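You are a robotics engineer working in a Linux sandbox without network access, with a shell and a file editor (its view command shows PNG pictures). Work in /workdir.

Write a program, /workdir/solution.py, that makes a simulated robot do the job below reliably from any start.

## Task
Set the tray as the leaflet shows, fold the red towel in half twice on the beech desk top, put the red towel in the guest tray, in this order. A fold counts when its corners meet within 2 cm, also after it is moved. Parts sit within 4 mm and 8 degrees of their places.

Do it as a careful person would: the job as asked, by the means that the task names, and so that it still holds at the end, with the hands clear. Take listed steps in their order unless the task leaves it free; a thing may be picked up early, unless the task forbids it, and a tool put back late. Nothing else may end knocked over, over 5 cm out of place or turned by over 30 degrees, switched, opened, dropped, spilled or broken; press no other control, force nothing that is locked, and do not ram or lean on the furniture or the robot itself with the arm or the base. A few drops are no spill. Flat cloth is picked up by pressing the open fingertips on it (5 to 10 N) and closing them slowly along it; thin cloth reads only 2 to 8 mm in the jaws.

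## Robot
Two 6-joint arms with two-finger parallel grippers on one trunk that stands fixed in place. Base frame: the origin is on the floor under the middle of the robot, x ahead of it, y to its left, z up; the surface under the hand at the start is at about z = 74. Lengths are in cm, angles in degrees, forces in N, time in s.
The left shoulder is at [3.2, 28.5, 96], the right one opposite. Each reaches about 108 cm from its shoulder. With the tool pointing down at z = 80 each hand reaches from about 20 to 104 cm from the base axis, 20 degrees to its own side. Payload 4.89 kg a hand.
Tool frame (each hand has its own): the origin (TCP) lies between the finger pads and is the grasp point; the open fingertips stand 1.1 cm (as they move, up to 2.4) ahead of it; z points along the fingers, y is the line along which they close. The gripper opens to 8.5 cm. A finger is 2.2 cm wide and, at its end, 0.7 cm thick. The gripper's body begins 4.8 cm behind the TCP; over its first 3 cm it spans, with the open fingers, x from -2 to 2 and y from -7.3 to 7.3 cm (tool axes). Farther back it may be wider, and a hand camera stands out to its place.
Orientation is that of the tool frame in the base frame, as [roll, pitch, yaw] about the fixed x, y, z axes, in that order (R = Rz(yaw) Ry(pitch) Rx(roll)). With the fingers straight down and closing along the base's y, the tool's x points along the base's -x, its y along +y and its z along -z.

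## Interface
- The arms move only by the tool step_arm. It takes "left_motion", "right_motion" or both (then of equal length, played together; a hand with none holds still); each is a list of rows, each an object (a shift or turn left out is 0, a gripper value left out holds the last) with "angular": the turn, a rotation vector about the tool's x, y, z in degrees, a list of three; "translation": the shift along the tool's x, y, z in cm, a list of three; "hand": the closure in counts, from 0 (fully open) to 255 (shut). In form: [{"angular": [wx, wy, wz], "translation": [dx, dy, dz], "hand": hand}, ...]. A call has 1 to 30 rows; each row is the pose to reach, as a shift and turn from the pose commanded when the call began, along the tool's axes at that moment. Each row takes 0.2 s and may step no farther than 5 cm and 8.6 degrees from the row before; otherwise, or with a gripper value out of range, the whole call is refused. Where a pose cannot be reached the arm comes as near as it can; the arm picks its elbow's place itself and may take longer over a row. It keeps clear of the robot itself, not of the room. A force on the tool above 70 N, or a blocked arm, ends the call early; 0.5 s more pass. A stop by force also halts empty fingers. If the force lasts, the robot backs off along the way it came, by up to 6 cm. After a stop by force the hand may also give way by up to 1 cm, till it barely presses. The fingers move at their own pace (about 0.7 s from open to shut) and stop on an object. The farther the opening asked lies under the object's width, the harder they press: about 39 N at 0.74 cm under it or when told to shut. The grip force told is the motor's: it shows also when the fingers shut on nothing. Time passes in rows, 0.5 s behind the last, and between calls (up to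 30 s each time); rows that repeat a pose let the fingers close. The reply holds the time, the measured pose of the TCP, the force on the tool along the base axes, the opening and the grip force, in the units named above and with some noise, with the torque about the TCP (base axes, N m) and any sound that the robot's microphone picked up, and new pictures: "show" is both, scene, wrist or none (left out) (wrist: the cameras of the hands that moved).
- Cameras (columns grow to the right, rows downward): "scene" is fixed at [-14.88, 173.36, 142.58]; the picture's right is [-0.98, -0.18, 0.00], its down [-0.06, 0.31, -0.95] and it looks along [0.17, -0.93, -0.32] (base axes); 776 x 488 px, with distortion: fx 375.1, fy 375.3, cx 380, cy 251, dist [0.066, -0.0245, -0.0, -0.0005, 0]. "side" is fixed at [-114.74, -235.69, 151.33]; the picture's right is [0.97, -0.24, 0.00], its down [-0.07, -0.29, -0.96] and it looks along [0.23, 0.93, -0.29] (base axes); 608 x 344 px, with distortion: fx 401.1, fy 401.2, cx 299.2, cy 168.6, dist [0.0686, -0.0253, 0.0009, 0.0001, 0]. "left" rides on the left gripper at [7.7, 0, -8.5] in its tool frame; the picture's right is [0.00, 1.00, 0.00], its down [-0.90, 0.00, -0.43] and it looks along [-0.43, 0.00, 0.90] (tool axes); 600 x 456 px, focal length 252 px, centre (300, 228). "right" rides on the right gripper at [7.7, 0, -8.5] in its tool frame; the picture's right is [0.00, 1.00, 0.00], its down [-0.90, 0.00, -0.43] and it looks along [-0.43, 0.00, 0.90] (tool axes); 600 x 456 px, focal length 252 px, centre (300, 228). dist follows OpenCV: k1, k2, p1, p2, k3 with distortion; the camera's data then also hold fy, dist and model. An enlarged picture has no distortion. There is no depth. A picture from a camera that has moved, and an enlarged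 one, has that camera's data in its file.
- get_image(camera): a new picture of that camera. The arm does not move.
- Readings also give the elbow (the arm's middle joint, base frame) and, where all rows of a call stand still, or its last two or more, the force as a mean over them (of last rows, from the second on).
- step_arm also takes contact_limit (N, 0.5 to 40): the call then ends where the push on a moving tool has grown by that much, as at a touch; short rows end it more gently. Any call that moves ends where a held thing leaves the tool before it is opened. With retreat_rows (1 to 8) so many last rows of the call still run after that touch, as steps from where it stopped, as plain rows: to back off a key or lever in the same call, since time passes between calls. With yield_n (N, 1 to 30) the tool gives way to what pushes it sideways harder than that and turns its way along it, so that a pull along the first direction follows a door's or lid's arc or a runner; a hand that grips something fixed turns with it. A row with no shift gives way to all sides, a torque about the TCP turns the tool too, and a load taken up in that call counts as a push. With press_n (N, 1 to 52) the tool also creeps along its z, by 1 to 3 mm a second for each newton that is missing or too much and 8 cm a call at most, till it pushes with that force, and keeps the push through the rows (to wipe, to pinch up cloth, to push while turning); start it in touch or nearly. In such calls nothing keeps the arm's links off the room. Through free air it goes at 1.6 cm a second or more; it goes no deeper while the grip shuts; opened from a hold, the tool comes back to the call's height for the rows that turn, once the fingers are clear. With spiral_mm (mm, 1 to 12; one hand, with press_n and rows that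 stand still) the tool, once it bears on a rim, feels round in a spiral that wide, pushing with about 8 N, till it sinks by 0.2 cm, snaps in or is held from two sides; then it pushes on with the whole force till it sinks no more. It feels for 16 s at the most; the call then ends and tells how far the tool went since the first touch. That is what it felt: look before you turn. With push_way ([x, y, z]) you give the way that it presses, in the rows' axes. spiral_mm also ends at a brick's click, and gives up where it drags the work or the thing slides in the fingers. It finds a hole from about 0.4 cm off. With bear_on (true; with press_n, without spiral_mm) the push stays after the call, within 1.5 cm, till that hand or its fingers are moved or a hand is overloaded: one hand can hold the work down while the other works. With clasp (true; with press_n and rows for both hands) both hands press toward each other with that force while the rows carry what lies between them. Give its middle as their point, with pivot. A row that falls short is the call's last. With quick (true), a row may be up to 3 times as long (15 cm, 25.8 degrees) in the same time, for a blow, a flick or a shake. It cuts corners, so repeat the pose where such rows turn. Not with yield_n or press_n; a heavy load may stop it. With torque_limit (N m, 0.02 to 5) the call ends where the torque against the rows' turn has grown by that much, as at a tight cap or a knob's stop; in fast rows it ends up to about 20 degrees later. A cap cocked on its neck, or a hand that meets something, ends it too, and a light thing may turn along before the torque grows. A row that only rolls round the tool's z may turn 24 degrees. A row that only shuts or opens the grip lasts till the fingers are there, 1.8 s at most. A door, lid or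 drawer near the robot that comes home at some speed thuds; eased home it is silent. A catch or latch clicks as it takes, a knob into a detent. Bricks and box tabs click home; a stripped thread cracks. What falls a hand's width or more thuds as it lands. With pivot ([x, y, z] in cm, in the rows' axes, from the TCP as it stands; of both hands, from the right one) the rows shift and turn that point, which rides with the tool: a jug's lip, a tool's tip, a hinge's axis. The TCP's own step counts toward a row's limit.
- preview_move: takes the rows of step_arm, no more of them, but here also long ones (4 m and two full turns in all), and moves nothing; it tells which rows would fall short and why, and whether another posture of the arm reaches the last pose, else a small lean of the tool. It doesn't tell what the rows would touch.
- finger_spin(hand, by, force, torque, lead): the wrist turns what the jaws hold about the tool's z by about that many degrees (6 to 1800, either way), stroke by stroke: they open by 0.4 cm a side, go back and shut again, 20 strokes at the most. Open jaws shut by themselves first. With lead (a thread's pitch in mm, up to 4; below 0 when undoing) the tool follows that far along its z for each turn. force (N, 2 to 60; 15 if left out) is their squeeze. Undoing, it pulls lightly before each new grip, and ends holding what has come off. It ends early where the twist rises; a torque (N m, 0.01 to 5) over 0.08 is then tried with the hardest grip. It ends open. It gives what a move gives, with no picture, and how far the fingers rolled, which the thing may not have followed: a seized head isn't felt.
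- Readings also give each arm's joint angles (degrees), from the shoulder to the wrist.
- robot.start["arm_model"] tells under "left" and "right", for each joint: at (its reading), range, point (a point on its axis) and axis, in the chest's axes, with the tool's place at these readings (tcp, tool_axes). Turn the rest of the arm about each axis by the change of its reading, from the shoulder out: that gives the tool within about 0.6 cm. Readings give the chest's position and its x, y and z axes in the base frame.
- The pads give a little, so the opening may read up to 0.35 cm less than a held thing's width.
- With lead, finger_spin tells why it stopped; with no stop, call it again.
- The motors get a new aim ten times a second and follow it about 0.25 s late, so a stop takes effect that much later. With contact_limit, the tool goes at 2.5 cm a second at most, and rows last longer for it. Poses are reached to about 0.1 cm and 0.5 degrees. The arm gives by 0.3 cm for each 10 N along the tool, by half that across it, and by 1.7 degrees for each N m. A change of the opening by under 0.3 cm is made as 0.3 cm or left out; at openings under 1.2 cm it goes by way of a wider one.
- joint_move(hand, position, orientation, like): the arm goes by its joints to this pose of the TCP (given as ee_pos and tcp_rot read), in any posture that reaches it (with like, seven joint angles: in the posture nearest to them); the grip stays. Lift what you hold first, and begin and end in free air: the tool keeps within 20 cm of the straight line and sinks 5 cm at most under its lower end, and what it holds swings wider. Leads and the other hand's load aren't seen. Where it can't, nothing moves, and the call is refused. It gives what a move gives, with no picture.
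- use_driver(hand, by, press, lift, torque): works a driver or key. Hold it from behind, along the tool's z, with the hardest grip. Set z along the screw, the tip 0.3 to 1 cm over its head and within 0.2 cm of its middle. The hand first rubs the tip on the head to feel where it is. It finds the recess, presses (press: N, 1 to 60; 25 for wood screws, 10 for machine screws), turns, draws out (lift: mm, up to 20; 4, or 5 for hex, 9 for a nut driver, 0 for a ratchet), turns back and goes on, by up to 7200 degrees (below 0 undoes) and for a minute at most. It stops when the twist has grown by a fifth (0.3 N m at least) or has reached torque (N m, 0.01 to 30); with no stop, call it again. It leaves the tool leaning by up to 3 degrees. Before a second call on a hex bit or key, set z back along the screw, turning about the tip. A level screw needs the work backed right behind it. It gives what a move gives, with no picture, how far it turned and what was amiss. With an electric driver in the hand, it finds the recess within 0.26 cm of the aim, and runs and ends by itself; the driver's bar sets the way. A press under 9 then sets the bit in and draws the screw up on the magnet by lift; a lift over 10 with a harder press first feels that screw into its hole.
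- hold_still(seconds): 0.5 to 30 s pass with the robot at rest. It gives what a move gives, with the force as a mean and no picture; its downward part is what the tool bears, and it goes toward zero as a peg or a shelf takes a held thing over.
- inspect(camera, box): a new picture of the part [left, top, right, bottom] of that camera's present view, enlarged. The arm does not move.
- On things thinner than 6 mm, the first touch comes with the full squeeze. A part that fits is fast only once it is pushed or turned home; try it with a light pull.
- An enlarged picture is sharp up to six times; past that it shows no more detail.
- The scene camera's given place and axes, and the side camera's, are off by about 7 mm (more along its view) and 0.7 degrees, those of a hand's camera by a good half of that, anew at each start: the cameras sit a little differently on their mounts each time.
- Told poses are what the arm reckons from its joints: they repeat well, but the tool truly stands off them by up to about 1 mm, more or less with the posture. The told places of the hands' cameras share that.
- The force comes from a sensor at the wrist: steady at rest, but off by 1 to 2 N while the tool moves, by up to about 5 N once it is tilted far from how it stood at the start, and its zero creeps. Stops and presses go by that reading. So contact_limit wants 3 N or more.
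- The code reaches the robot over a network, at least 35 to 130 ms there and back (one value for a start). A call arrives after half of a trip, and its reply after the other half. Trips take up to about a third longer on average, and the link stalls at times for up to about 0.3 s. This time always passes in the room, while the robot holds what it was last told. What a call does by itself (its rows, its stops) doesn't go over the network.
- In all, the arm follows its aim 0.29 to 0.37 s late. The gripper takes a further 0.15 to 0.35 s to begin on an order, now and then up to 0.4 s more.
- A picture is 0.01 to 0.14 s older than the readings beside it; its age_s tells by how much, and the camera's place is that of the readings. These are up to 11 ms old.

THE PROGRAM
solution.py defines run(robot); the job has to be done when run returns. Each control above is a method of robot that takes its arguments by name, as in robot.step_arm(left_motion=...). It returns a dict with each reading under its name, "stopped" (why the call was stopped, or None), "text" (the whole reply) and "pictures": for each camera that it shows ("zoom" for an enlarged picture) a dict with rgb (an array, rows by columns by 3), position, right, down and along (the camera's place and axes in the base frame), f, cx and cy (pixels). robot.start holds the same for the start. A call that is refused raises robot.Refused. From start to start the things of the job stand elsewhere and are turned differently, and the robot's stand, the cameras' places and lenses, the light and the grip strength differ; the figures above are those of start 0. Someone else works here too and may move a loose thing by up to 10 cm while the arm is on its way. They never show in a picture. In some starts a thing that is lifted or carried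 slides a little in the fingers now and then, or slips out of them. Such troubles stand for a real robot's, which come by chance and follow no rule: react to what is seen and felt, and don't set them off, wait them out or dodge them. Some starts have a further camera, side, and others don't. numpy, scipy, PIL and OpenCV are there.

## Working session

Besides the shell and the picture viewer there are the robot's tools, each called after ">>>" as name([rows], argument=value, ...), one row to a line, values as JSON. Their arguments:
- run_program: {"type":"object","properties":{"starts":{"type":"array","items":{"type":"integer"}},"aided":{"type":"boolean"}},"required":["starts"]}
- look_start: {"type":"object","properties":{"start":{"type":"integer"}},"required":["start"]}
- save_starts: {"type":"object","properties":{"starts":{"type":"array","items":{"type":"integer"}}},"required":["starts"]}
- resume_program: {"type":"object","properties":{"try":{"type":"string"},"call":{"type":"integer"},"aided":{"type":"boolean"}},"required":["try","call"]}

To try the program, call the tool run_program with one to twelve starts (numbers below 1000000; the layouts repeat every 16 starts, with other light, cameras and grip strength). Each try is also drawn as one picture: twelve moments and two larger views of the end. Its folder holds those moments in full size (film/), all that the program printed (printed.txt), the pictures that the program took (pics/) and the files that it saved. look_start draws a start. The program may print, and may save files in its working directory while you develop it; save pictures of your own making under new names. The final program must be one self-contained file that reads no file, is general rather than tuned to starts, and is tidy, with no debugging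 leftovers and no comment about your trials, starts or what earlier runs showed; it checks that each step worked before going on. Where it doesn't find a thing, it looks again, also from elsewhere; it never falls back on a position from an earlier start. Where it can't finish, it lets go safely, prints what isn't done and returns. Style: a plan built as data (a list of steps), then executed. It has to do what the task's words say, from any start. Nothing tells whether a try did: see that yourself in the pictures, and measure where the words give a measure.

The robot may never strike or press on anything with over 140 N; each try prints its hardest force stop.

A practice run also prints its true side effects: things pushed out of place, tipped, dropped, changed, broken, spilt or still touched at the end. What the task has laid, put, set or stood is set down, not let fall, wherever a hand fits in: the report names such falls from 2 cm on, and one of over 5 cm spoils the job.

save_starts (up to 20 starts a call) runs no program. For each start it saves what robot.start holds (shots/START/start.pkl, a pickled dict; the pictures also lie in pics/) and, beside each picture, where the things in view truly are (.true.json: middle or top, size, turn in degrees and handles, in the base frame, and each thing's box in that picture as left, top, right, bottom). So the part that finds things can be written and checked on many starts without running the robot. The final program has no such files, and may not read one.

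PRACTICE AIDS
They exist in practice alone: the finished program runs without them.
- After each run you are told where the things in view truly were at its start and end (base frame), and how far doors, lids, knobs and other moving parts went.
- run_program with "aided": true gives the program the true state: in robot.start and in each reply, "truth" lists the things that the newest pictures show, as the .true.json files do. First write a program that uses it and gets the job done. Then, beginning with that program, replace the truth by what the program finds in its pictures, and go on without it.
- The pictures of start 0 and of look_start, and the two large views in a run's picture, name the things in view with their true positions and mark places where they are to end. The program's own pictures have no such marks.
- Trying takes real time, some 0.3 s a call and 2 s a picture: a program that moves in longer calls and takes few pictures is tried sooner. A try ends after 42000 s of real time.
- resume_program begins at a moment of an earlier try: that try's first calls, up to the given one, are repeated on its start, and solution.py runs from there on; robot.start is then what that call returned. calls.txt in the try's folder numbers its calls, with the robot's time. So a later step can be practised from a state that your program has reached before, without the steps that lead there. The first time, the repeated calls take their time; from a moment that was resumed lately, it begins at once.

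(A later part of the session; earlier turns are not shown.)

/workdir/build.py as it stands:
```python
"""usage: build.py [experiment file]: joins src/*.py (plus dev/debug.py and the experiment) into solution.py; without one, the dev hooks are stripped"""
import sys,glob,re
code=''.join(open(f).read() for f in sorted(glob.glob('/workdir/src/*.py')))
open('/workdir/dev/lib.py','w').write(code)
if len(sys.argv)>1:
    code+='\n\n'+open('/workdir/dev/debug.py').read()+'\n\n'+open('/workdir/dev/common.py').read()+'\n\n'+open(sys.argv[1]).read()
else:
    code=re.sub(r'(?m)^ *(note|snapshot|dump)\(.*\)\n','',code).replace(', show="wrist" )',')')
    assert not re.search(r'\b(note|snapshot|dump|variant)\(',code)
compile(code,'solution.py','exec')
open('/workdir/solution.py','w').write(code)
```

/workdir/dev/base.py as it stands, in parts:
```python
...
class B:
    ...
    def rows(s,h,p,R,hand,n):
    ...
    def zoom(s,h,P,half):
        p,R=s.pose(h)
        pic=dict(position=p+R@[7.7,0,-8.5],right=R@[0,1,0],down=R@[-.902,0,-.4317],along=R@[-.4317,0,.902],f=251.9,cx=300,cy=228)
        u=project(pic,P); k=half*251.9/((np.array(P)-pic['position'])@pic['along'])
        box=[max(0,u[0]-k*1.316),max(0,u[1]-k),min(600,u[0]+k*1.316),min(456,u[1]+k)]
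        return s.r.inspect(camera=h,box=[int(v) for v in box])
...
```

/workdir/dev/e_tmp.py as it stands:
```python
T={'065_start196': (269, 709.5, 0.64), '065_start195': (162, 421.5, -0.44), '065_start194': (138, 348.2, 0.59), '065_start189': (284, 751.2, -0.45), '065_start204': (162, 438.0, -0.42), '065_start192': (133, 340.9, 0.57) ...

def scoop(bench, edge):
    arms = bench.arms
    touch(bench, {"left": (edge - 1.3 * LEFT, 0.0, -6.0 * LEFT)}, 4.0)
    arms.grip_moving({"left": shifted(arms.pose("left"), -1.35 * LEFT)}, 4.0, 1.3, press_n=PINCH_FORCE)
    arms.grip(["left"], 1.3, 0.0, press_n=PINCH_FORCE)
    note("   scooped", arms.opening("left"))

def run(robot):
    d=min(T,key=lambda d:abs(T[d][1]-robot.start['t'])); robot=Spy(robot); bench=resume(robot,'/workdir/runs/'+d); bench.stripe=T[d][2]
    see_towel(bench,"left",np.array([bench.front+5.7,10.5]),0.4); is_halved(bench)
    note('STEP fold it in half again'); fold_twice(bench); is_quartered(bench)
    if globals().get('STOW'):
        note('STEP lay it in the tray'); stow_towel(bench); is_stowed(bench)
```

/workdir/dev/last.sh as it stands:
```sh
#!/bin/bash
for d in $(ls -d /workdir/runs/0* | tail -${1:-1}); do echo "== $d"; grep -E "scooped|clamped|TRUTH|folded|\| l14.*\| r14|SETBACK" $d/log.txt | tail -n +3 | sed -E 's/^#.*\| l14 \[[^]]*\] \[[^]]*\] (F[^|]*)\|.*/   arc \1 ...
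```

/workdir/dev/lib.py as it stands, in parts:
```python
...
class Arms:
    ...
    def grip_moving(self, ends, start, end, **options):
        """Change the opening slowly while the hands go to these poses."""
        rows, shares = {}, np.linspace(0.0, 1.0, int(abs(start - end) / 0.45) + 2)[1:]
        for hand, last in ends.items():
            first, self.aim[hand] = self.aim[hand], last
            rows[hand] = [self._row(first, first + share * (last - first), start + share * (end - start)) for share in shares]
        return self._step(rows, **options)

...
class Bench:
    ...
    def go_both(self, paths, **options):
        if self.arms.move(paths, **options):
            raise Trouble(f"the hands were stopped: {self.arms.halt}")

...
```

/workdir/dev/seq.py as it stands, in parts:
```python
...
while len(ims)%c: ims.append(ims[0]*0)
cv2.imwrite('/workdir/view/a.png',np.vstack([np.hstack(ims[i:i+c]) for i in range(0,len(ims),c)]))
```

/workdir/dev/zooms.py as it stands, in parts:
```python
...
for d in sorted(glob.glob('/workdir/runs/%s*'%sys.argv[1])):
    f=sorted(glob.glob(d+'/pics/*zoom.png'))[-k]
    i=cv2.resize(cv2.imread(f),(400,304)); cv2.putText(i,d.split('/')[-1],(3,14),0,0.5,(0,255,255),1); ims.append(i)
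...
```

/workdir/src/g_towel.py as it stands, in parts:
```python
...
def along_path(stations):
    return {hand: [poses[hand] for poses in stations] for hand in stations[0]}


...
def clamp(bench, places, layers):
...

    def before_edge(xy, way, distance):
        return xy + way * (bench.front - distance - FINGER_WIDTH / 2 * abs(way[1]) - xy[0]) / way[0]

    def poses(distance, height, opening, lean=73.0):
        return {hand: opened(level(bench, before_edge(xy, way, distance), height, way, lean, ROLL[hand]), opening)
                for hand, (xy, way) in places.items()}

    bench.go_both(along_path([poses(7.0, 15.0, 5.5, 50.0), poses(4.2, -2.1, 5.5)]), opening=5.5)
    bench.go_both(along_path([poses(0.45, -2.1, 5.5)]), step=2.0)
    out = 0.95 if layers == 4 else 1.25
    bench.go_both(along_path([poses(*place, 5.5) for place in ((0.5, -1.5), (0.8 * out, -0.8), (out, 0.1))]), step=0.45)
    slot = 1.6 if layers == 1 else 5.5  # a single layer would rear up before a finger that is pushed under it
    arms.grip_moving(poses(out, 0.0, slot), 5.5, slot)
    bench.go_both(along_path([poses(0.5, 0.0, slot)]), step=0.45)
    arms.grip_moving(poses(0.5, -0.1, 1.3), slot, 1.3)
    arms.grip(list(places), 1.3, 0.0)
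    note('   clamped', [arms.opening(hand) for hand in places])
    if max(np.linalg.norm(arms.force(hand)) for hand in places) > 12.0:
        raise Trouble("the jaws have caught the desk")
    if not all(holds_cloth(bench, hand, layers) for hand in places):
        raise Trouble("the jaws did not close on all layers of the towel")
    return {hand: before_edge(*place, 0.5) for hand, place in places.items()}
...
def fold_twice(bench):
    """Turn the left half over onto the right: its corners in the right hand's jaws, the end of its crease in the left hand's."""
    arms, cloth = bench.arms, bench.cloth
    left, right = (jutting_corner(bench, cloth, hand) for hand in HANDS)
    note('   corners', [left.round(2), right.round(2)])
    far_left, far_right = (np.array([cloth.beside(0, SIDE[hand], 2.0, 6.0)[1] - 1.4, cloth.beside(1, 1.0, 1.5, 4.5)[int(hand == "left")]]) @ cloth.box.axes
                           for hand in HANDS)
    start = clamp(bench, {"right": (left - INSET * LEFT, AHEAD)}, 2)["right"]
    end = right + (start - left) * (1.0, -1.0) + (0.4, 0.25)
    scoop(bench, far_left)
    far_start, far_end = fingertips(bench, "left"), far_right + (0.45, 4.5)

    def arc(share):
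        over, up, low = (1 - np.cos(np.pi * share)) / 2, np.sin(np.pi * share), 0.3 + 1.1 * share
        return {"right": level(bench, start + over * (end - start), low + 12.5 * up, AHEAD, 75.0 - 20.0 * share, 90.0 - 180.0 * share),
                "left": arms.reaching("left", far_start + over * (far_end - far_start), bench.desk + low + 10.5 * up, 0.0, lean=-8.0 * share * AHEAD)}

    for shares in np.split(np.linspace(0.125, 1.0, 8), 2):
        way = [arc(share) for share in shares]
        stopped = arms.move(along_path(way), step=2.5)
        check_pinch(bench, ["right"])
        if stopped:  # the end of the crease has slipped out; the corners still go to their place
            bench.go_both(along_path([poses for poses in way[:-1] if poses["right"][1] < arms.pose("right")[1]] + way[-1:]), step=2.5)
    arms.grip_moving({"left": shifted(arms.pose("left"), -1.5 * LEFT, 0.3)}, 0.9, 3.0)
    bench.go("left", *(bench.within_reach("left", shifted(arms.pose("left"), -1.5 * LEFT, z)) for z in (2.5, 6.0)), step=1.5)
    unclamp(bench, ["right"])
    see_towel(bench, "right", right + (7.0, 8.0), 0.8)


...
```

>>> resume_program(try="065_start194", call=138, aided=true)

```text
start 194: the program ran to its end; ended at 398 s after 22 calls; force stops 0; side effects: none; picture: runs/069_start194/film.png
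truly, at the start (base frame, cm): clay cup middle [92.0, -15.7, 77.6], turned 84.0 degrees; tea strainer middle [73.7, -0.6, 76.4], turned 70.0 degrees; clay lid middle [74.0, -18.0, 75.5], turned 50.0 degrees; sugar pot middle [88.1, -7.7, 76.8], turned 123.0 degrees; red towel middle [75.7, 28.5, 75.7], its own corners [[67.7, 24.5, 74.1], [75.7, 18.7, 74.1], [79.2, 41.4, 74.1], [66.3, 33.5, 74.1]], 32% lying open; beech desk top top [87.8, -1.0, 74.0], turned -90.0 degrees; guest tray top [74.0, -35.5, 74.5], turned -90.0 degrees; guest tray middle [79.6, -35.5, 75.0], turned -90.0 degrees
truly, at the end (base frame, cm): clay cup middle [92.1, -40.1, 78.1], turned 94.0 degrees; tea strainer middle [92.1, -40.1, 80.1], turned 70.0 degrees; clay lid middle [92.1, -40.0, 83.4], turned 50.0 degrees; sugar pot middle [92.0, -30.5, 77.3], turned 128.0 degrees; red towel middle [61.2, -0.5, 74.6], its own corners [[55.1, -8.3, 73.9], [55.4, -8.2, 73.3], [53.9, -9.5, 73.5], [54.2, -8.5, 73.7]], 28% lying open; beech desk top top [87.8, -1.0, 74.0], turned -90.0 degrees; guest tray top [74.0, -35.5, 74.5], turned -90.0 degrees
```

```bash
cd /workdir; dev/last.sh 3
```

```text
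== /workdir/runs/067_start196
   folded? share 0.491 [61.6 10.5] [13.2 39.5] 0.3 [13.3 13.  39.8 39.3] even 0.63
   clamped [0.29]
   scooped 0.32
   arc F[-3.9, -1.4, 0.0] o0.20 g19 
   arc F[-11.9, -5.1, 0.0] o0.24 g19 
   [[54.8,-8.9,73.7],[54.8,-8.6,72.6],[55.1,-9.4,75.5],[55.4,-9.5,74.7]] all 3.02
   folded? share 0.234 [61.1  0.7] [13.3 18.5] 0.3 [13.8 13.1 18.3 19.3] even 0.56
== /workdir/runs/068_start195
   folded? share 0.502 [61.8 10.8] [13.6 39.1] -1.6 [13.7 13.  40.  39. ] even 0.64
   clamped [0.22]
   scooped 0.33
   arc F[-0.4, 0.2, 0.7] o0.18 g6 
   arc F[-3.7, -1.8, 0.0] o0.18 g5 
   [[53.8,-8.7,74.3],[54.8,-8.9,74.1],[55.1,-8.9,74.0],[55.3,-9.2,73.0]] all 2.05
   folded? share 0.252 [60.7  0.9] [13.9 19.2] 1.6 [13.8 14.3 19.3 19.2] even 0.60
== /workdir/runs/069_start194
   folded? share 0.503 [62. 11.] [13.5 39.5] -0.1 [13.3 13.3 40.  39.4] even 0.64
   clamped [0.24]
   scooped 0.2
   arc F[-5.9, -1.5, 0.5] o0.20 g40 
   arc F[-14.2, -5.0, -0.1] o0.20 g40 
   [[55.1,-8.3,73.9],[55.4,-8.2,73.3],[53.9,-9.5,73.5],[54.2,-8.5,73.7]] all 1.99
   folded? share 0.257 [61.4 -0.2] [14.3 19.3] -5.8 [13.8 14.3 19.7 20. ] even 0.57
```

```bash
cd /workdir && python dev/prep.py '
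def peek(bench): bench.robot.inspect(camera="left",box=[190,180,410,347])
def scoop(bench, edge):
    arms = bench.arms
    touch(bench, {"left": (edge - 1.3 * LEFT, 0.0, -3.0 * LEFT)}, 4.0); peek(bench)
    for a,b in ((4.0,3.1),(3.1,2.2),(2.2,1.3)):
        arms.grip_moving({"left": shifted(arms.pose("left"), -0.45 * LEFT)}, a, b, press_n=PINCH_FORCE); peek(bench)
    arms.grip(["left"], 1.3, 0.0, press_n=PINCH_FORCE); peek(bench)
    note("   scooped", arms.opening("left"))
'
```

```text
{'065_start196': 269, '065_start195': 162, '065_start194': 138, '065_start189': 284, '065_start204': 162, '065_start192': 133}
```

>>> resume_program(try="065_start196", call=269, aided=true)

```text
start 196: the program ran to its end; ended at 760 s after 28 calls; force stops 0; side effects: none; picture: runs/070_start196/film.png
truly, at the start (base frame, cm): clay cup middle [89.7, -16.5, 77.6], turned 9.0 degrees; tea strainer middle [76.1, -21.8, 76.4], turned -131.0 degrees; clay lid middle [64.5, -9.8, 75.5], turned 168.0 degrees; sugar pot middle [78.2, -13.1, 76.8], turned -149.0 degrees; red towel middle [78.2, 17.1, 75.7], its own corners [[71.7, 15.3, 74.1], [76.5, 7.4, 74.1], [88.9, 26.3, 74.1], [73.6, 33.4, 74.1]], 36% lying open; beech desk top top [87.8, -6.0, 74.0], turned -90.0 degrees; guest tray top [74.0, -40.5, 74.5], turned -90.0 degrees; guest tray middle [79.6, -40.5, 75.0], turned -90.0 degrees
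truly, at the end (base frame, cm): clay cup middle [92.1, -45.0, 78.1], turned 11.0 degrees; tea strainer middle [92.1, -45.1, 80.1], turned -151.0 degrees; clay lid middle [92.2, -45.1, 83.4], turned 168.0 degrees; sugar pot middle [92.0, -35.6, 77.3], turned -147.0 degrees; red towel middle [60.7, -0.6, 74.5], its own corners [[55.0, -9.0, 73.7], [54.9, -8.6, 72.8], [53.7, -9.8, 74.4], [53.9, -8.7, 74.9]], 27% lying open; beech desk top top [87.8, -6.0, 74.0], turned -90.0 degrees; guest tray top [74.0, -40.5, 74.5], turned -90.0 degrees
```

>>> resume_program(try="065_start194", call=138, aided=true)

```text
start 194: the program ran to its end; ended at 405 s after 29 calls; force stops 0; side effects: none; picture: runs/071_start194/film.png
truly, at the start (base frame, cm): clay cup middle [92.0, -15.7, 77.6], turned 84.0 degrees; tea strainer middle [73.7, -0.6, 76.4], turned 70.0 degrees; clay lid middle [74.0, -18.0, 75.5], turned 50.0 degrees; sugar pot middle [88.1, -7.7, 76.8], turned 123.0 degrees; red towel middle [75.7, 28.5, 75.7], its own corners [[67.7, 24.5, 74.1], [75.7, 18.7, 74.1], [79.2, 41.4, 74.1], [66.3, 33.5, 74.1]], 32% lying open; beech desk top top [87.8, -1.0, 74.0], turned -90.0 degrees; guest tray top [74.0, -35.5, 74.5], turned -90.0 degrees; guest tray middle [79.6, -35.5, 75.0], turned -90.0 degrees
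truly, at the end (base frame, cm): clay cup middle [92.1, -40.1, 78.1], turned 94.0 degrees; tea strainer middle [92.1, -40.1, 80.1], turned 70.0 degrees; clay lid middle [92.1, -40.0, 83.4], turned 50.0 degrees; sugar pot middle [92.0, -30.5, 77.3], turned 128.0 degrees; red towel middle [61.5, 0.7, 74.4], its own corners [[55.4, -8.6, 74.1], [55.4, -8.5, 73.7], [54.9, -8.9, 75.0], [55.2, -8.3, 74.2]], 26% lying open; beech desk top top [87.8, -1.0, 74.0], turned -90.0 degrees; guest tray top [74.0, -35.5, 74.5], turned -90.0 degrees
```

```bash
cd /workdir; dev/last.sh 2; cat > dev/peeks.py <<'E'
"""peeks.py N first count: zooms first..first+count of the last N tries, a row each"""
import cv2,glob,numpy as np,os,sys
n,a,c=map(int,sys.argv[1:4]); rows=[]
for d in sorted(glob.glob('/workdir/runs/0*'))[-n:]:
    ims=[cv2.resize(cv2.imread(f),(330,250)) for f in sorted(glob.glob(d+'/pics/*zoom.png'))[a:a+c]]
    while len(ims)<c: ims.append(ims[0]*0)
    cv2.putText(ims[0],d.split('/')[-1],(3,14),0,0.5,(0,255,255),1); rows.append(np.hstack(ims))
cv2.imwrite('/workdir/view/a.png',np.vstack(rows))
E
python dev/peeks.py 2 -6 5
```

```text
== /workdir/runs/070_start196
   folded? share 0.491 [61.6 10.4] [13.2 39.3] 0.3 [13.3 13.2 39.7 39.2] even 0.63
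   clamped [0.29]
   scooped 0.2
   arc F[-0.9, -0.7, 0.1] o0.20 g20 
   arc F[-9.6, -5.4, -1.4] o0.20 g20 
   [[55.0,-9.0,73.7],[54.9,-8.6,72.8],[53.7,-9.8,74.4],[53.9,-8.7,74.9]] all 2.33
   folded? share 0.247 [61.  -0.5] [13.5 19.4] -2.4 [13.5 13.8 19.8 19.3] even 0.62
== /workdir/runs/071_start194
   folded? share 0.504 [62. 11.] [13.5 39.5] -0.1 [13.5 13.4 40.  39.4] even 0.64
   clamped [0.24]
   scooped 0.6
   arc F[-6.3, -0.6, 0.8] o0.36 g40 
   arc F[-12.5, -5.5, -0.9] o0.36 g40 
   [[55.4,-8.6,74.1],[55.4,-8.5,73.7],[54.9,-8.9,75.0],[55.2,-8.3,74.2]] all 1.45
   folded? share 0.247 [61.6  1.1] [13.6 19.3] 0.8 [13.5 13.7 19.3 19.3] even 0.66
```

View /workdir/view/a.png

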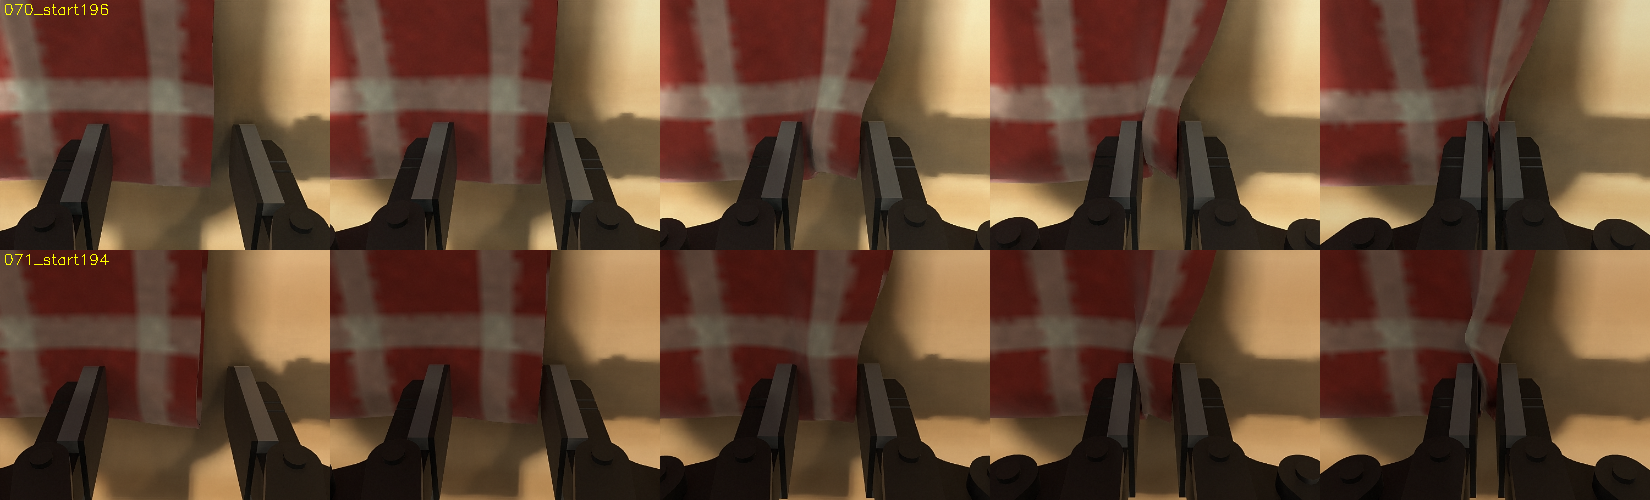

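```bash
cd /workdir && python - <<'E'
p='/workdir/src/g_towel.py'
s=open(p).read()
def rep(a,b):
    global s
    assert s.count(a)==1,(a,s.count(a))
    s=s.replace(a,b)
rep('''(1.0, -1.0) + (0.4, 0.25)''','''(1.0, -1.0) + (0.6, 0.25)''')
rep('''far_right + (0.45, 4.5)''','''far_right + (0.35, 4.0)''')
rep('''    bench.go_both(along_path([poses(7.0, 15.0, 5.5, 50.0), poses(4.2, -2.1, 5.5)]), opening=5.5)
    bench.go_both(along_path([poses(0.45, -2.1, 5.5)]), step=2.0)
    out = 0.95 if layers == 4 else 1.25
    bench.go_both(along_path([poses(*place, 5.5) for place in ((0.5, -1.5), (0.8 * out, -0.8), (out, 0.1))]), step=0.45)
    slot = 1.6 if layers == 1 else 5.5  # a single layer would rear up before a finger that is pushed under it
    arms.grip_moving(poses(out, 0.0, slot), 5.5, slot)
''','''    wide, out = 6.2, 0.95 if layers == 4 else 1.25
    slot = 1.6 if layers == 1 else 5.5  # a single layer would rear up before a finger that is pushed under it
    bench.go_both(along_path([poses(7.0, 15.0, wide, 50.0), poses(4.2, -2.9, wide)]), opening=wide)
    bench.go_both(along_path([poses(0.45, -2.9, wide)]), step=2.0)
    bench.go_both(along_path([poses(*place, wide) for place in ((0.5, -1.5), (0.8 * out, -0.8), (out, 0.1))]), step=0.45)
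    arms.grip_moving(poses(out, 0.0, slot), wide, slot)
''')
open(p,'w').write(s)
E
python dev/prep.py 'STOW=True'
```

```text
{'065_start196': 269, '065_start195': 162, '065_start194': 138, '065_start189': 284, '065_start204': 162, '065_start192': 133}
```

>>> resume_program(try="065_start196", call=269, aided=true)

```text
start 196: the program ran to its end; ended at 801 s after 35 calls; force stops 0; side effects: none; picture: runs/072_start196/film.png
truly, at the start (base frame, cm): clay cup middle [89.7, -16.5, 77.6], turned 9.0 degrees; tea strainer middle [76.1, -21.8, 76.4], turned -131.0 degrees; clay lid middle [64.5, -9.8, 75.5], turned 168.0 degrees; sugar pot middle [78.2, -13.1, 76.8], turned -149.0 degrees; red towel middle [78.2, 17.1, 75.7], its own corners [[71.7, 15.3, 74.1], [76.5, 7.4, 74.1], [88.9, 26.3, 74.1], [73.6, 33.4, 74.1]], 36% lying open; beech desk top top [87.8, -6.0, 74.0], turned -90.0 degrees; guest tray top [74.0, -40.5, 74.5], turned -90.0 degrees; guest tray middle [79.6, -40.5, 75.0], turned -90.0 degrees
truly, at the end (base frame, cm): clay cup middle [92.1, -45.0, 78.1], turned 11.0 degrees; tea strainer middle [92.1, -45.1, 80.1], turned -151.0 degrees; clay lid middle [92.2, -45.1, 83.4], turned 168.0 degrees; sugar pot middle [92.0, -35.6, 77.3], turned -147.0 degrees; red towel middle [75.0, -40.4, 75.3], its own corners [[65.8, -34.4, 74.8], [65.8, -34.1, 74.6], [64.7, -34.4, 74.8], [64.7, -34.5, 74.6]], 24% lying open; beech desk top top [87.8, -6.0, 74.0], turned -90.0 degrees; guest tray top [74.0, -40.5, 74.5], turned -90.0 degrees; guest tray middle [79.6, -40.5, 75.0], turned -90.0 degrees
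```

>>> resume_program(try="065_start194", call=138, aided=true)

```text
start 194: the program ran to its end; ended at 440 s after 36 calls; force stops 0; side effects: none; picture: runs/073_start194/film.png
truly, at the start (base frame, cm): clay cup middle [92.0, -15.7, 77.6], turned 84.0 degrees; tea strainer middle [73.7, -0.6, 76.4], turned 70.0 degrees; clay lid middle [74.0, -18.0, 75.5], turned 50.0 degrees; sugar pot middle [88.1, -7.7, 76.8], turned 123.0 degrees; red towel middle [75.7, 28.5, 75.7], its own corners [[67.7, 24.5, 74.1], [75.7, 18.7, 74.1], [79.2, 41.4, 74.1], [66.3, 33.5, 74.1]], 32% lying open; beech desk top top [87.8, -1.0, 74.0], turned -90.0 degrees; guest tray top [74.0, -35.5, 74.5], turned -90.0 degrees; guest tray middle [79.6, -35.5, 75.0], turned -90.0 degrees
truly, at the end (base frame, cm): clay cup middle [92.1, -40.1, 78.1], turned 94.0 degrees; tea strainer middle [92.1, -40.1, 80.1], turned 70.0 degrees; clay lid middle [92.1, -40.0, 83.4], turned 50.0 degrees; sugar pot middle [92.0, -30.5, 77.3], turned 128.0 degrees; red towel middle [74.2, -36.0, 75.2], its own corners [[64.4, -29.8, 74.9], [64.5, -29.6, 74.6], [64.5, -29.9, 75.9], [64.6, -30.0, 75.1]], 25% lying open; beech desk top top [87.8, -1.0, 74.0], turned -90.0 degrees; guest tray top [74.0, -35.5, 74.5], turned -90.0 degrees; guest tray middle [79.6, -35.5, 75.0], turned -90.0 degrees
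```

>>> resume_program(try="065_start204", call=162, aided=true)

```text
start 204: the program ran to its end; ended at 559 s after 49 calls; force stops 0; side effects: none; picture: runs/074_start204/film.png
truly, at the start (base frame, cm): clay cup middle [82.0, -17.1, 77.6], turned -37.0 degrees; tea strainer middle [90.6, -7.4, 76.4], turned -94.0 degrees; clay lid middle [72.0, -10.8, 75.5], turned 74.0 degrees; sugar pot middle [64.0, -23.6, 76.8], turned -155.0 degrees; red towel middle [78.2, 21.3, 76.1], its own corners [[72.0, 18.8, 74.1], [78.0, 11.3, 74.1], [82.8, 35.0, 74.1], [69.2, 23.8, 74.1]], 29% lying open; beech desk top top [87.8, -6.0, 74.0], turned -90.0 degrees; guest tray top [74.0, -40.5, 74.5], turned -90.0 degrees; guest tray middle [79.6, -40.5, 75.0], turned -90.0 degrees
truly, at the end (base frame, cm): clay cup middle [92.2, -45.0, 78.1], turned -37.0 degrees; tea strainer middle [92.1, -45.0, 80.1], turned -94.0 degrees; clay lid middle [92.1, -45.1, 83.4], turned 74.0 degrees; sugar pot middle [92.1, -35.6, 77.3], turned -148.0 degrees; red towel middle [73.9, -41.1, 75.3], its own corners [[63.9, -34.3, 74.6], [64.4, -35.4, 74.8], [64.3, -35.0, 74.9], [64.9, -34.4, 75.1]], 25% lying open; beech desk top top [87.8, -6.0, 74.0], turned -90.0 degrees; guest tray top [74.0, -40.5, 74.5], turned -90.0 degrees; guest tray middle [79.6, -40.5, 75.0], turned -90.0 degrees
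```

```bash
cd /workdir; dev/last.sh 3
```

```text
== /workdir/runs/072_start196
   folded? share 0.492 [61.6 10.5] [13.2 39.5] 0.3 [13.5 13.2 39.9 39.3] even 0.63
   clamped [0.29]
   scooped 0.96
   arc F[-4.4, -0.8, 0.5] o0.40 g6 
   arc F[-7.5, -3.2, -0.2] o0.36 g19 
   [[55.3,-8.3,74.0],[55.1,-8.0,73.1],[54.6,-9.7,74.4],[54.7,-9.4,74.3]] all 2.20
   folded? share 0.244 [61.9 -0.3] [13.2 19.7] -2.9 [13.4 13.2 19.8 19.7] even 0.63
   clamped [0.55]
   [[65.8,-34.4,74.8],[65.8,-34.1,74.6],[64.7,-34.4,74.8],[64.7,-34.5,74.6]] all 1.17
   folded? share 0.248 [ 75.1 -40.8] [19.3 13.5] 2.6 [20.2 17.6 14.2 13.7] even 0.59
== /workdir/runs/073_start194
   folded? share 0.504 [62. 11.] [13.5 39.5] -0.1 [13.5 13.4 40.  39.4] even 0.64
   clamped [0.24]
   scooped 1.04
   arc F[-1.9, -0.9, 0.5] o0.96 g33 
   arc F[-6.4, -3.6, -0.4] o0.60 g18 
   [[55.4,-8.9,74.1],[55.4,-8.7,73.7],[55.1,-9.2,74.9],[55.4,-8.6,74.2]] all 1.33
   folded? share 0.246 [61.6  0.8] [13.4 19.4] 1.9 [13.8 13.2 19.3 19.2] even 0.65
   clamped [0.48]
   [[64.4,-29.8,74.9],[64.5,-29.6,74.6],[64.5,-29.9,75.9],[64.6,-30.0,75.1]] all 1.33
   folded? share 0.259 [ 74.5 -36.3] [19.5 13.9] 2.4 [20.  19.1 14.4 14. ] even 0.60
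== /workdir/runs/074_start204
   folded? share 0.505 [61.4  9.8] [13.8 39.4] -2.6 [13.7 12.5 40.2 39.4] even 0.63
   clamped [0.24]
   scooped 0.19
   scooped 0.29
   scooped 0.29
   arc F[-0.1, 1.1, 0.0] o0.29 g9 
   arc F[-3.1, -0.8, 1.8] o0.29 g9 
   [[54.8,-10.5,72.7],[55.3,-10.0,73.6],[54.9,-10.0,73.5],[53.9,-9.9,74.0]] all 1.69
   folded? share 0.240 [60.   0.2] [13.4 19.1] 5.1 [13.4 14.  19.1 18.8] even 0.62
   clamped [0.45]
   [[63.9,-34.3,74.6],[64.4,-35.4,74.8],[64.3,-35.0,74.9],[64.9,-34.4,75.1]] all 1.22
   folded? share 0.268 [ 74.1 -41.3] [19.3 14.5] -0.7 [20.  18.8 14.5 15.3] even 0.60
```

```bash
cd /workdir && python - <<'E'
p='/workdir/src/g_towel.py'
s=open(p).read()
def rep(a,b):
    global s
    assert s.count(a)==1,(a,s.count(a))
    s=s.replace(a,b)
rep('''    wide, out = 6.2, 0.95 if layers == 4 else 1.25
''','''    wide, out = 6.2, (0.95 if layers == 4 else 1.25)
''')
open(p,'w').write(s)
E
python build.py && cp solution.py dev/old/solution_075.py && rm -rf dev/old/src_075 && cp -r src dev/old/src_075 && wc -l solution.py && grep -n -E "note\(|snapshot|dump\(|truth|open\(|pickle" solution.py | head; head -30 solution.py; cat dev/ends.py
```

```text
1811 solution.py
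1435:def lies_open(bench):
1456:        elif lies_open(bench):
1531:    return lies_open(bench) and np.abs(bench.cloth.box.size - FLAT).max() < 1.5 and not flaps(bench)
1550:        if lies_open(bench):
1552:        if not lies_open(bench) or lies_flat(bench) and not curls_up(bench):
"""Set the guest tea tray, fold the red towel twice and lay it in the tray.

Lengths are in cm and angles in degrees, in the robot's base frame.  A hand's pose is the
6-vector (x, y, z, yaw, lean x, lean y): at yaw 0 the hand camera looks along +x and the jaws
close along y; the lean is the way the fingers point off the vertical, its length the angle.
"""
import itertools
from contextlib import suppress
from dataclasses import dataclass, replace
from functools import cached_property, partial
from typing import Callable, Optional

import cv2
import numpy as np
from scipy import ndimage, optimize
from scipy.spatial.transform import Rotation

HANDS = ("left", "right")
SIDE = {"left": 1.0, "right": -1.0}
UP = np.array([0.0, 0.0, 1.0])
TOOL_DOWN = np.diag([-1.0, 1.0, -1.0])
DESK_GUESS = 74.0
OPEN = 8.5
FINGER_WIDTH = 2.2


class Trouble(Exception):
    """A step did not work out."""


import sys,re,itertools,numpy as np
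# paste lines "start: corners" on stdin
for l in sys.stdin:
    if not l.strip(): continue
    s,c=l.split(':',1); C=np.array(eval(c))
    d=max(np.linalg.norm(a-b) for a,b in itertools.combinations(C,2)); p=max(np.linalg.norm((a-b)[:2]) for a,b in itertools.combinations(C,2))
    print(s,'3D %.2f planar %.2f'%(d,p))
```

>>> run_program(starts=[205,206,207,208,209,210,211,212,213,214,215,216])

```text
start 205: the program ran to its end; ended at 417 s after 163 calls; force stops 0; side effects: none; picture: runs/075_start205/film.png
truly, at the start (base frame, cm): clay cup middle [84.1, -1.3, 77.6], turned 124.0 degrees; tea strainer middle [72.6, 2.6, 76.4], turned -61.0 degrees; clay lid middle [72.5, -18.4, 75.5], turned 6.0 degrees; sugar pot middle [83.2, -11.5, 76.8], turned 102.0 degrees; red towel middle [77.0, 26.1, 75.9], its own corners [[69.7, 25.3, 74.3], [73.7, 16.1, 74.1], [89.7, 36.4, 74.1], [72.5, 31.1, 74.7]], 31% lying open; beech desk top top [87.8, -1.0, 74.0], turned -90.0 degrees; guest tray top [74.0, -35.5, 74.5], turned -90.0 degrees; guest tray middle [79.6, -35.5, 75.0], turned -90.0 degrees
truly, at the end (base frame, cm): clay cup middle [92.0, -40.0, 78.1], turned 102.0 degrees; tea strainer middle [92.1, -39.9, 80.1], turned -56.0 degrees; clay lid middle [92.1, -40.0, 83.4], turned 10.0 degrees; sugar pot middle [92.0, -30.5, 77.3], turned 59.0 degrees; red towel middle [73.7, -35.4, 74.9], its own corners [[64.1, -29.1, 74.9], [64.1, -28.9, 74.6], [64.3, -29.4, 75.6], [64.0, -29.3, 75.0]], 27% lying open; beech desk top top [87.8, -1.0, 74.0], turned -90.0 degrees; guest tray top [74.0, -35.5, 74.5], turned -90.0 degrees; guest tray middle [79.6, -35.5, 75.0], turned -90.0 degrees

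start 206: the program ran to its end; ended at 464 s after 172 calls; force stops 0; side effects: none; picture: runs/075_start206/film.png
truly, at the start (base frame, cm): clay cup middle [64.3, -3.0, 77.6], turned -98.0 degrees; tea strainer middle [69.6, -14.8, 76.4], turned -72.0 degrees; clay lid middle [80.1, -14.7, 75.5], turned 71.0 degrees; sugar pot middle [91.7, -22.8, 76.8], turned 68.0 degrees; red towel middle [79.4, 18.8, 76.2], its own corners [[73.5, 21.8, 74.1], [75.7, 12.5, 74.1], [92.3, 24.4, 74.1], [73.7, 23.8, 74.1]], 26% lying open; beech desk top top [87.8, -6.0, 74.0], turned -90.0 degrees; guest tray top [74.0, -40.5, 74.5], turned -90.0 degrees; guest tray middle [79.6, -40.5, 75.0], turned -90.0 degrees
truly, at the end (base frame, cm): clay cup middle [92.2, -44.9, 78.1], turned -98.0 degrees; tea strainer middle [92.1, -44.9, 80.1], turned -72.0 degrees; clay lid middle [92.0, -45.0, 83.4], turned 71.0 degrees; sugar pot middle [92.0, -35.5, 77.3], turned 74.0 degrees; red towel middle [73.5, -40.8, 74.9], its own corners [[64.3, -34.3, 75.9], [64.3, -34.3, 75.5], [64.0, -34.2, 74.9], [64.3, -34.0, 74.7]], 26% lying open; beech desk top top [87.8, -6.0, 74.0], turned -90.0 degrees; guest tray top [74.0, -40.5, 74.5], turned -90.0 degrees; guest tray middle [79.6, -40.5, 75.0], turned -90.0 degrees

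start 207: the program ran to its end; ended at 402 s after 158 calls; force stops 0; side effects: none; picture: runs/075_start207/film.png
truly, at the start (base frame, cm): clay cup middle [91.0, -3.0, 77.6], turned -171.0 degrees; tea strainer middle [77.9, -11.0, 76.4], turned -62.0 degrees; clay lid middle [81.6, 0.2, 75.5], turned 166.0 degrees; sugar pot middle [86.2, -14.9, 76.8], turned 110.0 degrees; red towel middle [87.2, 31.9, 75.6], its own corners [[81.0, 31.4, 74.8], [84.6, 22.3, 74.1], [100.3, 44.0, 74.1], [87.1, 48.8, 74.1]], 37% lying open; beech desk top top [92.8, 4.0, 74.0], turned -90.0 degrees; guest tray top [79.0, -30.5, 74.5], turned -90.0 degrees; guest tray middle [84.6, -30.5, 75.0], turned -90.0 degrees
truly, at the end (base frame, cm): clay cup middle [97.1, -35.0, 78.1], turned -169.0 degrees; tea strainer middle [97.1, -35.1, 80.1], turned -61.0 degrees; clay lid middle [97.1, -35.1, 83.4], turned 165.0 degrees; sugar pot middle [97.0, -25.6, 77.3], turned 118.0 degrees; red towel middle [79.0, -30.8, 75.2], its own corners [[69.2, -24.8, 74.8], [69.2, -25.2, 74.6], [69.1, -24.9, 75.1], [69.0, -25.0, 74.9]], 25% lying open; beech desk top top [92.8, 4.0, 74.0], turned -90.0 degrees; guest tray top [79.0, -30.5, 74.5], turned -90.0 degrees; guest tray middle [84.6, -30.5, 75.0], turned -90.0 degrees
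once more: the clay cup is not where it was

start 208: the program ran to its end; ended at 587 s after 216 calls; force stops 0; side effects: none; picture: runs/075_start208/film.png
truly, at the start (base frame, cm): clay cup middle [91.3, -11.0, 77.6], turned -79.0 degrees; tea strainer middle [79.3, -21.8, 76.4], turned -10.0 degrees; clay lid middle [60.8, -13.8, 75.5], turned -113.0 degrees; sugar pot middle [68.9, -14.8, 76.8], turned -89.0 degrees; red towel middle [72.8, 24.8, 75.5], its own corners [[66.2, 23.9, 74.1], [69.5, 15.1, 74.1], [86.0, 35.7, 74.1], [71.0, 42.4, 74.1]], 42% lying open; beech desk top top [87.8, -6.0, 74.0], turned -90.0 degrees; guest tray top [74.0, -40.5, 74.5], turned -90.0 degrees; guest tray middle [79.6, -40.5, 75.0], turned -90.0 degrees
truly, at the end (base frame, cm): clay cup middle [92.0, -45.0, 78.1], turned -78.0 degrees; tea strainer middle [92.1, -44.9, 80.1], turned -10.0 degrees; clay lid middle [92.2, -44.9, 83.4], turned -113.0 degrees; sugar pot middle [92.0, -35.4, 77.3], turned -83.0 degrees; red towel middle [74.1, -41.0, 75.3], its own corners [[64.9, -34.8, 74.8], [64.4, -35.2, 74.6], [64.1, -34.7, 75.5], [64.0, -35.0, 75.3]], 24% lying open; beech desk top top [87.8, -6.0, 74.0], turned -90.0 degrees; guest tray top [74.0, -40.5, 74.5], turned -90.0 degrees; guest tray middle [79.6, -40.5, 75.0], turned -90.0 degrees

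start 209: the program ran to its end; ended at 552 s after 206 calls; force stops 0; side effects: none; picture: runs/075_start209/film.png
truly, at the start (base frame, cm): clay cup middle [71.5, -27.1, 77.6], turned 155.0 degrees; tea strainer middle [82.7, -26.6, 76.4], turned -173.0 degrees; clay lid middle [64.7, -17.9, 75.5], turned 22.0 degrees; sugar pot middle [87.7, -17.8, 76.8], turned -62.0 degrees; red towel middle [80.9, 11.9, 75.8], its own corners [[72.4, 11.2, 75.2], [78.4, 2.6, 74.1], [93.9, 21.8, 74.1], [77.5, 28.7, 74.1]], 42% lying open; beech desk top top [87.8, -11.0, 74.0], turned -90.0 degrees; guest tray top [74.0, -45.5, 74.5], turned -90.0 degrees; guest tray middle [79.6, -45.5, 75.0], turned -90.0 degrees
truly, at the end (base frame, cm): clay cup middle [92.1, -50.0, 78.1], turned 155.0 degrees; tea strainer middle [92.1, -50.1, 80.1], turned -169.0 degrees; clay lid middle [92.2, -50.1, 83.4], turned 21.0 degrees; sugar pot middle [92.2, -40.6, 77.3], turned -56.0 degrees; red towel middle [74.2, -45.9, 75.2], its own corners [[65.0, -38.8, 74.6], [66.6, -41.3, 74.8], [64.7, -40.0, 74.8], [64.5, -39.9, 74.9]], 25% lying open; beech desk top top [87.8, -11.0, 74.0], turned -90.0 degrees; guest tray top [74.0, -45.5, 74.5], turned -90.0 degrees; guest tray middle [79.6, -45.5, 75.0], turned -90.0 degrees

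start 210: the program ran to its end; ended at 423 s after 158 calls; force stops 0; side effects: none; picture: runs/075_start210/film.png
truly, at the start (base frame, cm): clay cup middle [92.0, -15.7, 77.6], turned 84.0 degrees; tea strainer middle [73.7, -0.6, 76.4], turned 70.0 degrees; clay lid middle [74.0, -18.0, 75.5], turned 50.0 degrees; sugar pot middle [88.1, -7.7, 76.8], turned 123.0 degrees; red towel middle [75.7, 28.5, 75.7], its own corners [[67.7, 24.5, 74.1], [75.7, 18.7, 74.1], [79.2, 41.4, 74.1], [66.3, 33.5, 74.1]], 32% lying open; beech desk top top [87.8, -1.0, 74.0], turned -90.0 degrees; guest tray top [74.0, -35.5, 74.5], turned -90.0 degrees; guest tray middle [79.6, -35.5, 75.0], turned -90.0 degrees
truly, at the end (base frame, cm): clay cup middle [92.2, -40.0, 78.1], turned 94.0 degrees; tea strainer middle [92.1, -40.0, 80.1], turned 72.0 degrees; clay lid middle [92.2, -40.1, 83.4], turned 51.0 degrees; sugar pot middle [92.1, -30.5, 77.3], turned 128.0 degrees; red towel middle [73.9, -35.9, 75.2], its own corners [[64.3, -29.8, 74.8], [64.3, -29.6, 74.6], [64.0, -29.9, 75.2], [64.0, -30.0, 74.8]], 25% lying open; beech desk top top [87.8, -1.0, 74.0], turned -90.0 degrees; guest tray top [74.0, -35.5, 74.5], turned -90.0 degrees; guest tray middle [79.6, -35.5, 75.0], turned -90.0 degrees

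start 211: the program ran to its end; ended at 480 s after 176 calls; force stops 0; side effects: none; picture: runs/075_start211/film.png
truly, at the start (base frame, cm): clay cup middle [82.2, -17.9, 77.6], turned -1.0 degrees; tea strainer middle [72.3, -5.4, 76.4], turned -6.0 degrees; clay lid middle [65.8, -24.4, 75.5], turned 88.0 degrees; sugar pot middle [87.5, -24.9, 76.8], turned 178.0 degrees; red towel middle [78.2, 27.7, 75.8], its own corners [[70.7, 29.1, 74.1], [73.6, 19.3, 74.1], [90.2, 36.5, 74.1], [80.0, 42.7, 74.2]], 33% lying open; beech desk top top [87.8, -6.0, 74.0], turned -90.0 degrees; guest tray top [74.0, -40.5, 74.5], turned -90.0 degrees; guest tray middle [79.6, -40.5, 75.0], turned -90.0 degrees
truly, at the end (base frame, cm): clay cup middle [92.1, -45.0, 78.1], turned -1.0 degrees; tea strainer middle [92.1, -44.9, 80.1], turned -8.0 degrees; clay lid middle [92.2, -44.9, 83.4], turned 89.0 degrees; sugar pot middle [92.1, -35.4, 77.3], turned -176.0 degrees; red towel middle [74.1, -40.5, 74.9], its own corners [[64.5, -34.2, 74.9], [64.7, -33.8, 74.6], [64.2, -34.7, 75.3], [64.6, -34.5, 75.2]], 27% lying open; beech desk top top [87.8, -6.0, 74.0], turned -90.0 degrees; guest tray top [74.0, -40.5, 74.5], turned -90.0 degrees; guest tray middle [79.6, -40.5, 75.0], turned -90.0 degrees

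start 212: the program ran to its end; ended at 457 s after 170 calls; force stops 0; side effects: none; picture: runs/075_start212/film.png
truly, at the start (base frame, cm): clay cup middle [89.7, -16.5, 77.6], turned 9.0 degrees; tea strainer middle [76.1, -21.8, 76.4], turned -131.0 degrees; clay lid middle [64.5, -9.8, 75.5], turned 168.0 degrees; sugar pot middle [78.2, -13.1, 76.8], turned -149.0 degrees; red towel middle [78.2, 17.1, 75.7], its own corners [[71.7, 15.3, 74.1], [76.5, 7.4, 74.1], [88.9, 26.3, 74.1], [73.6, 33.4, 74.1]], 36% lying open; beech desk top top [87.8, -6.0, 74.0], turned -90.0 degrees; guest tray top [74.0, -40.5, 74.5], turned -90.0 degrees; guest tray middle [79.6, -40.5, 75.0], turned -90.0 degrees
truly, at the end (base frame, cm): clay cup middle [92.1, -45.0, 78.1], turned 11.0 degrees; tea strainer middle [92.1, -44.9, 80.1], turned -151.0 degrees; clay lid middle [92.1, -44.9, 83.4], turned 169.0 degrees; sugar pot middle [92.1, -35.5, 77.3], turned -147.0 degrees; red towel middle [73.7, -40.3, 75.1], its own corners [[64.3, -33.7, 74.8], [64.2, -33.8, 74.6], [64.3, -34.3, 75.0], [64.0, -34.3, 74.8]], 26% lying open; beech desk top top [87.8, -6.0, 74.0], turned -90.0 degrees; guest tray top [74.0, -40.5, 74.5], turned -90.0 degrees; guest tray middle [79.6, -40.5, 75.0], turned -90.0 degrees
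once more: the right hand was stopped: stopped in row 3 (right hand): the held thing left the tool; the commanded pose is now the measured one

start 213: the program ran to its end; ended at 748 s after 259 calls; force stops 0; side effects: none; picture: runs/075_start213/film.png
truly, at the start (base frame, cm): clay cup middle [84.5, -23.9, 77.6], turned -34.0 degrees; tea strainer middle [74.6, -9.5, 76.4], turned -85.0 degrees; clay lid middle [71.9, -18.8, 75.5], turned 94.0 degrees; sugar pot middle [83.0, -13.6, 76.8], turned 22.0 degrees; red towel middle [81.9, 25.1, 75.9], its own corners [[73.5, 22.8, 74.1], [80.5, 15.5, 74.1], [90.8, 37.2, 74.1], [75.0, 34.7, 75.5]], 31% lying open; beech desk top top [87.8, -6.0, 74.0], turned -90.0 degrees; guest tray top [74.0, -40.5, 74.5], turned -90.0 degrees; guest tray middle [79.6, -40.5, 75.0], turned -90.0 degrees
truly, at the end (base frame, cm): clay cup middle [92.1, -45.0, 78.1], turned -24.0 degrees; tea strainer middle [92.1, -45.1, 80.1], turned -79.0 degrees; clay lid middle [92.2, -45.1, 83.4], turned 94.0 degrees; sugar pot middle [92.1, -35.6, 77.3], turned 26.0 degrees; red towel middle [74.0, -40.6, 75.0], its own corners [[65.0, -34.4, 74.8], [64.7, -34.8, 74.7], [63.8, -34.6, 75.6], [65.7, -36.2, 75.0]], 26% lying open; beech desk top top [87.8, -6.0, 74.0], turned -90.0 degrees; guest tray top [74.0, -40.5, 74.5], turned -90.0 degrees; guest tray middle [79.6, -40.5, 75.0], turned -90.0 degrees
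once more: the tea strainer is not between the fingers

start 214: the program ran to its end; ended at 420 s after 158 calls; force stops 0; side effects: none; picture: runs/075_start214/film.png
truly, at the start (base frame, cm): clay cup middle [89.5, -15.3, 77.6], turned 175.0 degrees; tea strainer middle [89.2, -4.9, 76.4], turned 32.0 degrees; clay lid middle [69.2, -18.0, 75.5], turned -125.0 degrees; sugar pot middle [79.1, -23.5, 76.8], turned -153.0 degrees; red towel middle [81.5, 23.8, 75.7], its own corners [[74.1, 16.3, 74.1], [84.9, 15.6, 74.1], [86.3, 40.2, 74.1], [69.9, 29.2, 74.1]], 37% lying open; beech desk top top [92.8, -6.0, 74.0], turned -90.0 degrees; guest tray top [79.0, -40.5, 74.5], turned -90.0 degrees; guest tray middle [84.6, -40.5, 75.0], turned -90.0 degrees
truly, at the end (base frame, cm): clay cup middle [97.1, -45.0, 78.1], turned -155.0 degrees; tea strainer middle [97.0, -45.0, 80.1], turned 33.0 degrees; clay lid middle [97.1, -45.0, 83.4], turned -125.0 degrees; sugar pot middle [97.0, -35.5, 77.3], turned -148.0 degrees; red towel middle [79.0, -41.2, 75.3], its own corners [[69.7, -35.0, 74.8], [69.6, -35.0, 74.6], [69.4, -34.8, 75.2], [69.5, -34.8, 74.9]], 25% lying open; beech desk top top [92.8, -6.0, 74.0], turned -90.0 degrees; guest tray top [79.0, -40.5, 74.5], turned -90.0 degrees; guest tray middle [84.6, -40.5, 75.0], turned -90.0 degrees

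start 215: the program ran to its end; ended at 905 s after 333 calls; force stops 4, the hardest at 86 N; side effects: none; picture: runs/075_start215/film.png
truly, at the start (base frame, cm): clay cup middle [77.9, -9.0, 77.6], turned 172.0 degrees; tea strainer middle [74.5, 1.7, 76.4], turned -169.0 degrees; clay lid middle [67.6, -20.4, 75.5], turned 95.0 degrees; sugar pot middle [86.2, -10.3, 76.8], turned 37.0 degrees; red towel middle [77.7, 31.7, 75.9], its own corners [[68.5, 29.3, 74.4], [75.3, 21.2, 74.1], [89.0, 43.5, 74.1], [72.0, 47.5, 74.1]], 37% lying open; beech desk top top [87.8, -1.0, 74.0], turned -90.0 degrees; guest tray top [74.0, -35.5, 74.5], turned -90.0 degrees; guest tray middle [79.6, -35.5, 75.0], turned -90.0 degrees
truly, at the end (base frame, cm): clay cup middle [92.1, -40.0, 78.1], turned 172.0 degrees; tea strainer middle [92.0, -39.9, 80.1], turned -169.0 degrees; clay lid middle [92.1, -39.9, 83.4], turned 95.0 degrees; sugar pot middle [92.1, -30.4, 77.3], turned 42.0 degrees; red towel middle [73.7, -35.8, 74.9], its own corners [[64.3, -28.9, 74.8], [64.1, -28.6, 74.6], [64.4, -29.8, 75.0], [64.7, -29.5, 74.9]], 27% lying open; beech desk top top [87.8, -1.0, 74.0], turned -90.0 degrees; guest tray top [74.0, -35.5, 74.5], turned -90.0 degrees; guest tray middle [79.6, -35.5, 75.0], turned -90.0 degrees
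setback in 'lay it in the tray': the hands were stopped: stopped in row 8 (right hand): the force on the tool passed its limit at 82 N (the readings are from after the stop); the commanded pose is now the measured one
setback in 'lay it in the tray': the hands were stopped: it fell short
setback in 'smooth its corners': the hands were stopped: stopped in row 9 (right hand): the force on the tool passed its limit at 75 N (the readings are from after the stop); the commanded pose is now the measured one
setback in 'smooth its corners': the hands were stopped: stopped in row 9 (right hand): the force on the tool passed its limit at 86 N (the readings are from after the stop); the commanded pose is now the measured one
setback in 'lay it in the tray': the hands were stopped: stopped in row 8 (right hand): the force on the tool passed its limit at 70 N (the readings are from after the stop); the commanded pose is now the measured one

start 216: the program ran to its end; ended at 494 s after 196 calls; force stops 0; side effects: none; picture: runs/075_start216/film.png
truly, at the start (base frame, cm): clay cup middle [91.0, -14.1, 77.6], turned 164.0 degrees; tea strainer middle [88.6, -4.6, 76.4], turned 30.0 degrees; clay lid middle [71.3, -16.0, 75.5], turned 136.0 degrees; sugar pot middle [73.3, 1.9, 76.8], turned 103.0 degrees; red towel middle [74.4, 28.1, 75.7], its own corners [[67.5, 28.3, 74.1], [70.7, 19.8, 74.1], [87.4, 37.3, 74.1], [75.8, 44.7, 74.1]], 36% lying open; beech desk top top [87.8, -1.0, 74.0], turned -90.0 degrees; guest tray top [74.0, -35.5, 74.5], turned -90.0 degrees; guest tray middle [79.6, -35.5, 75.0], turned -90.0 degrees
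truly, at the end (base frame, cm): clay cup middle [92.2, -40.0, 78.1], turned -175.0 degrees; tea strainer middle [92.0, -40.0, 80.1], turned 30.0 degrees; clay lid middle [92.1, -40.0, 83.4], turned 136.0 degrees; sugar pot middle [92.0, -30.6, 77.3], turned 108.0 degrees; red towel middle [73.9, -35.7, 75.2], its own corners [[64.4, -29.0, 74.7], [64.8, -29.4, 74.9], [64.2, -29.8, 75.1], [64.2, -29.5, 75.3]], 25% lying open; beech desk top top [87.8, -1.0, 74.0], turned -90.0 degrees; guest tray top [74.0, -35.5, 74.5], turned -90.0 degrees; guest tray middle [79.6, -35.5, 75.0], turned -90.0 degrees
once more: the clay lid is not between the fingers
```

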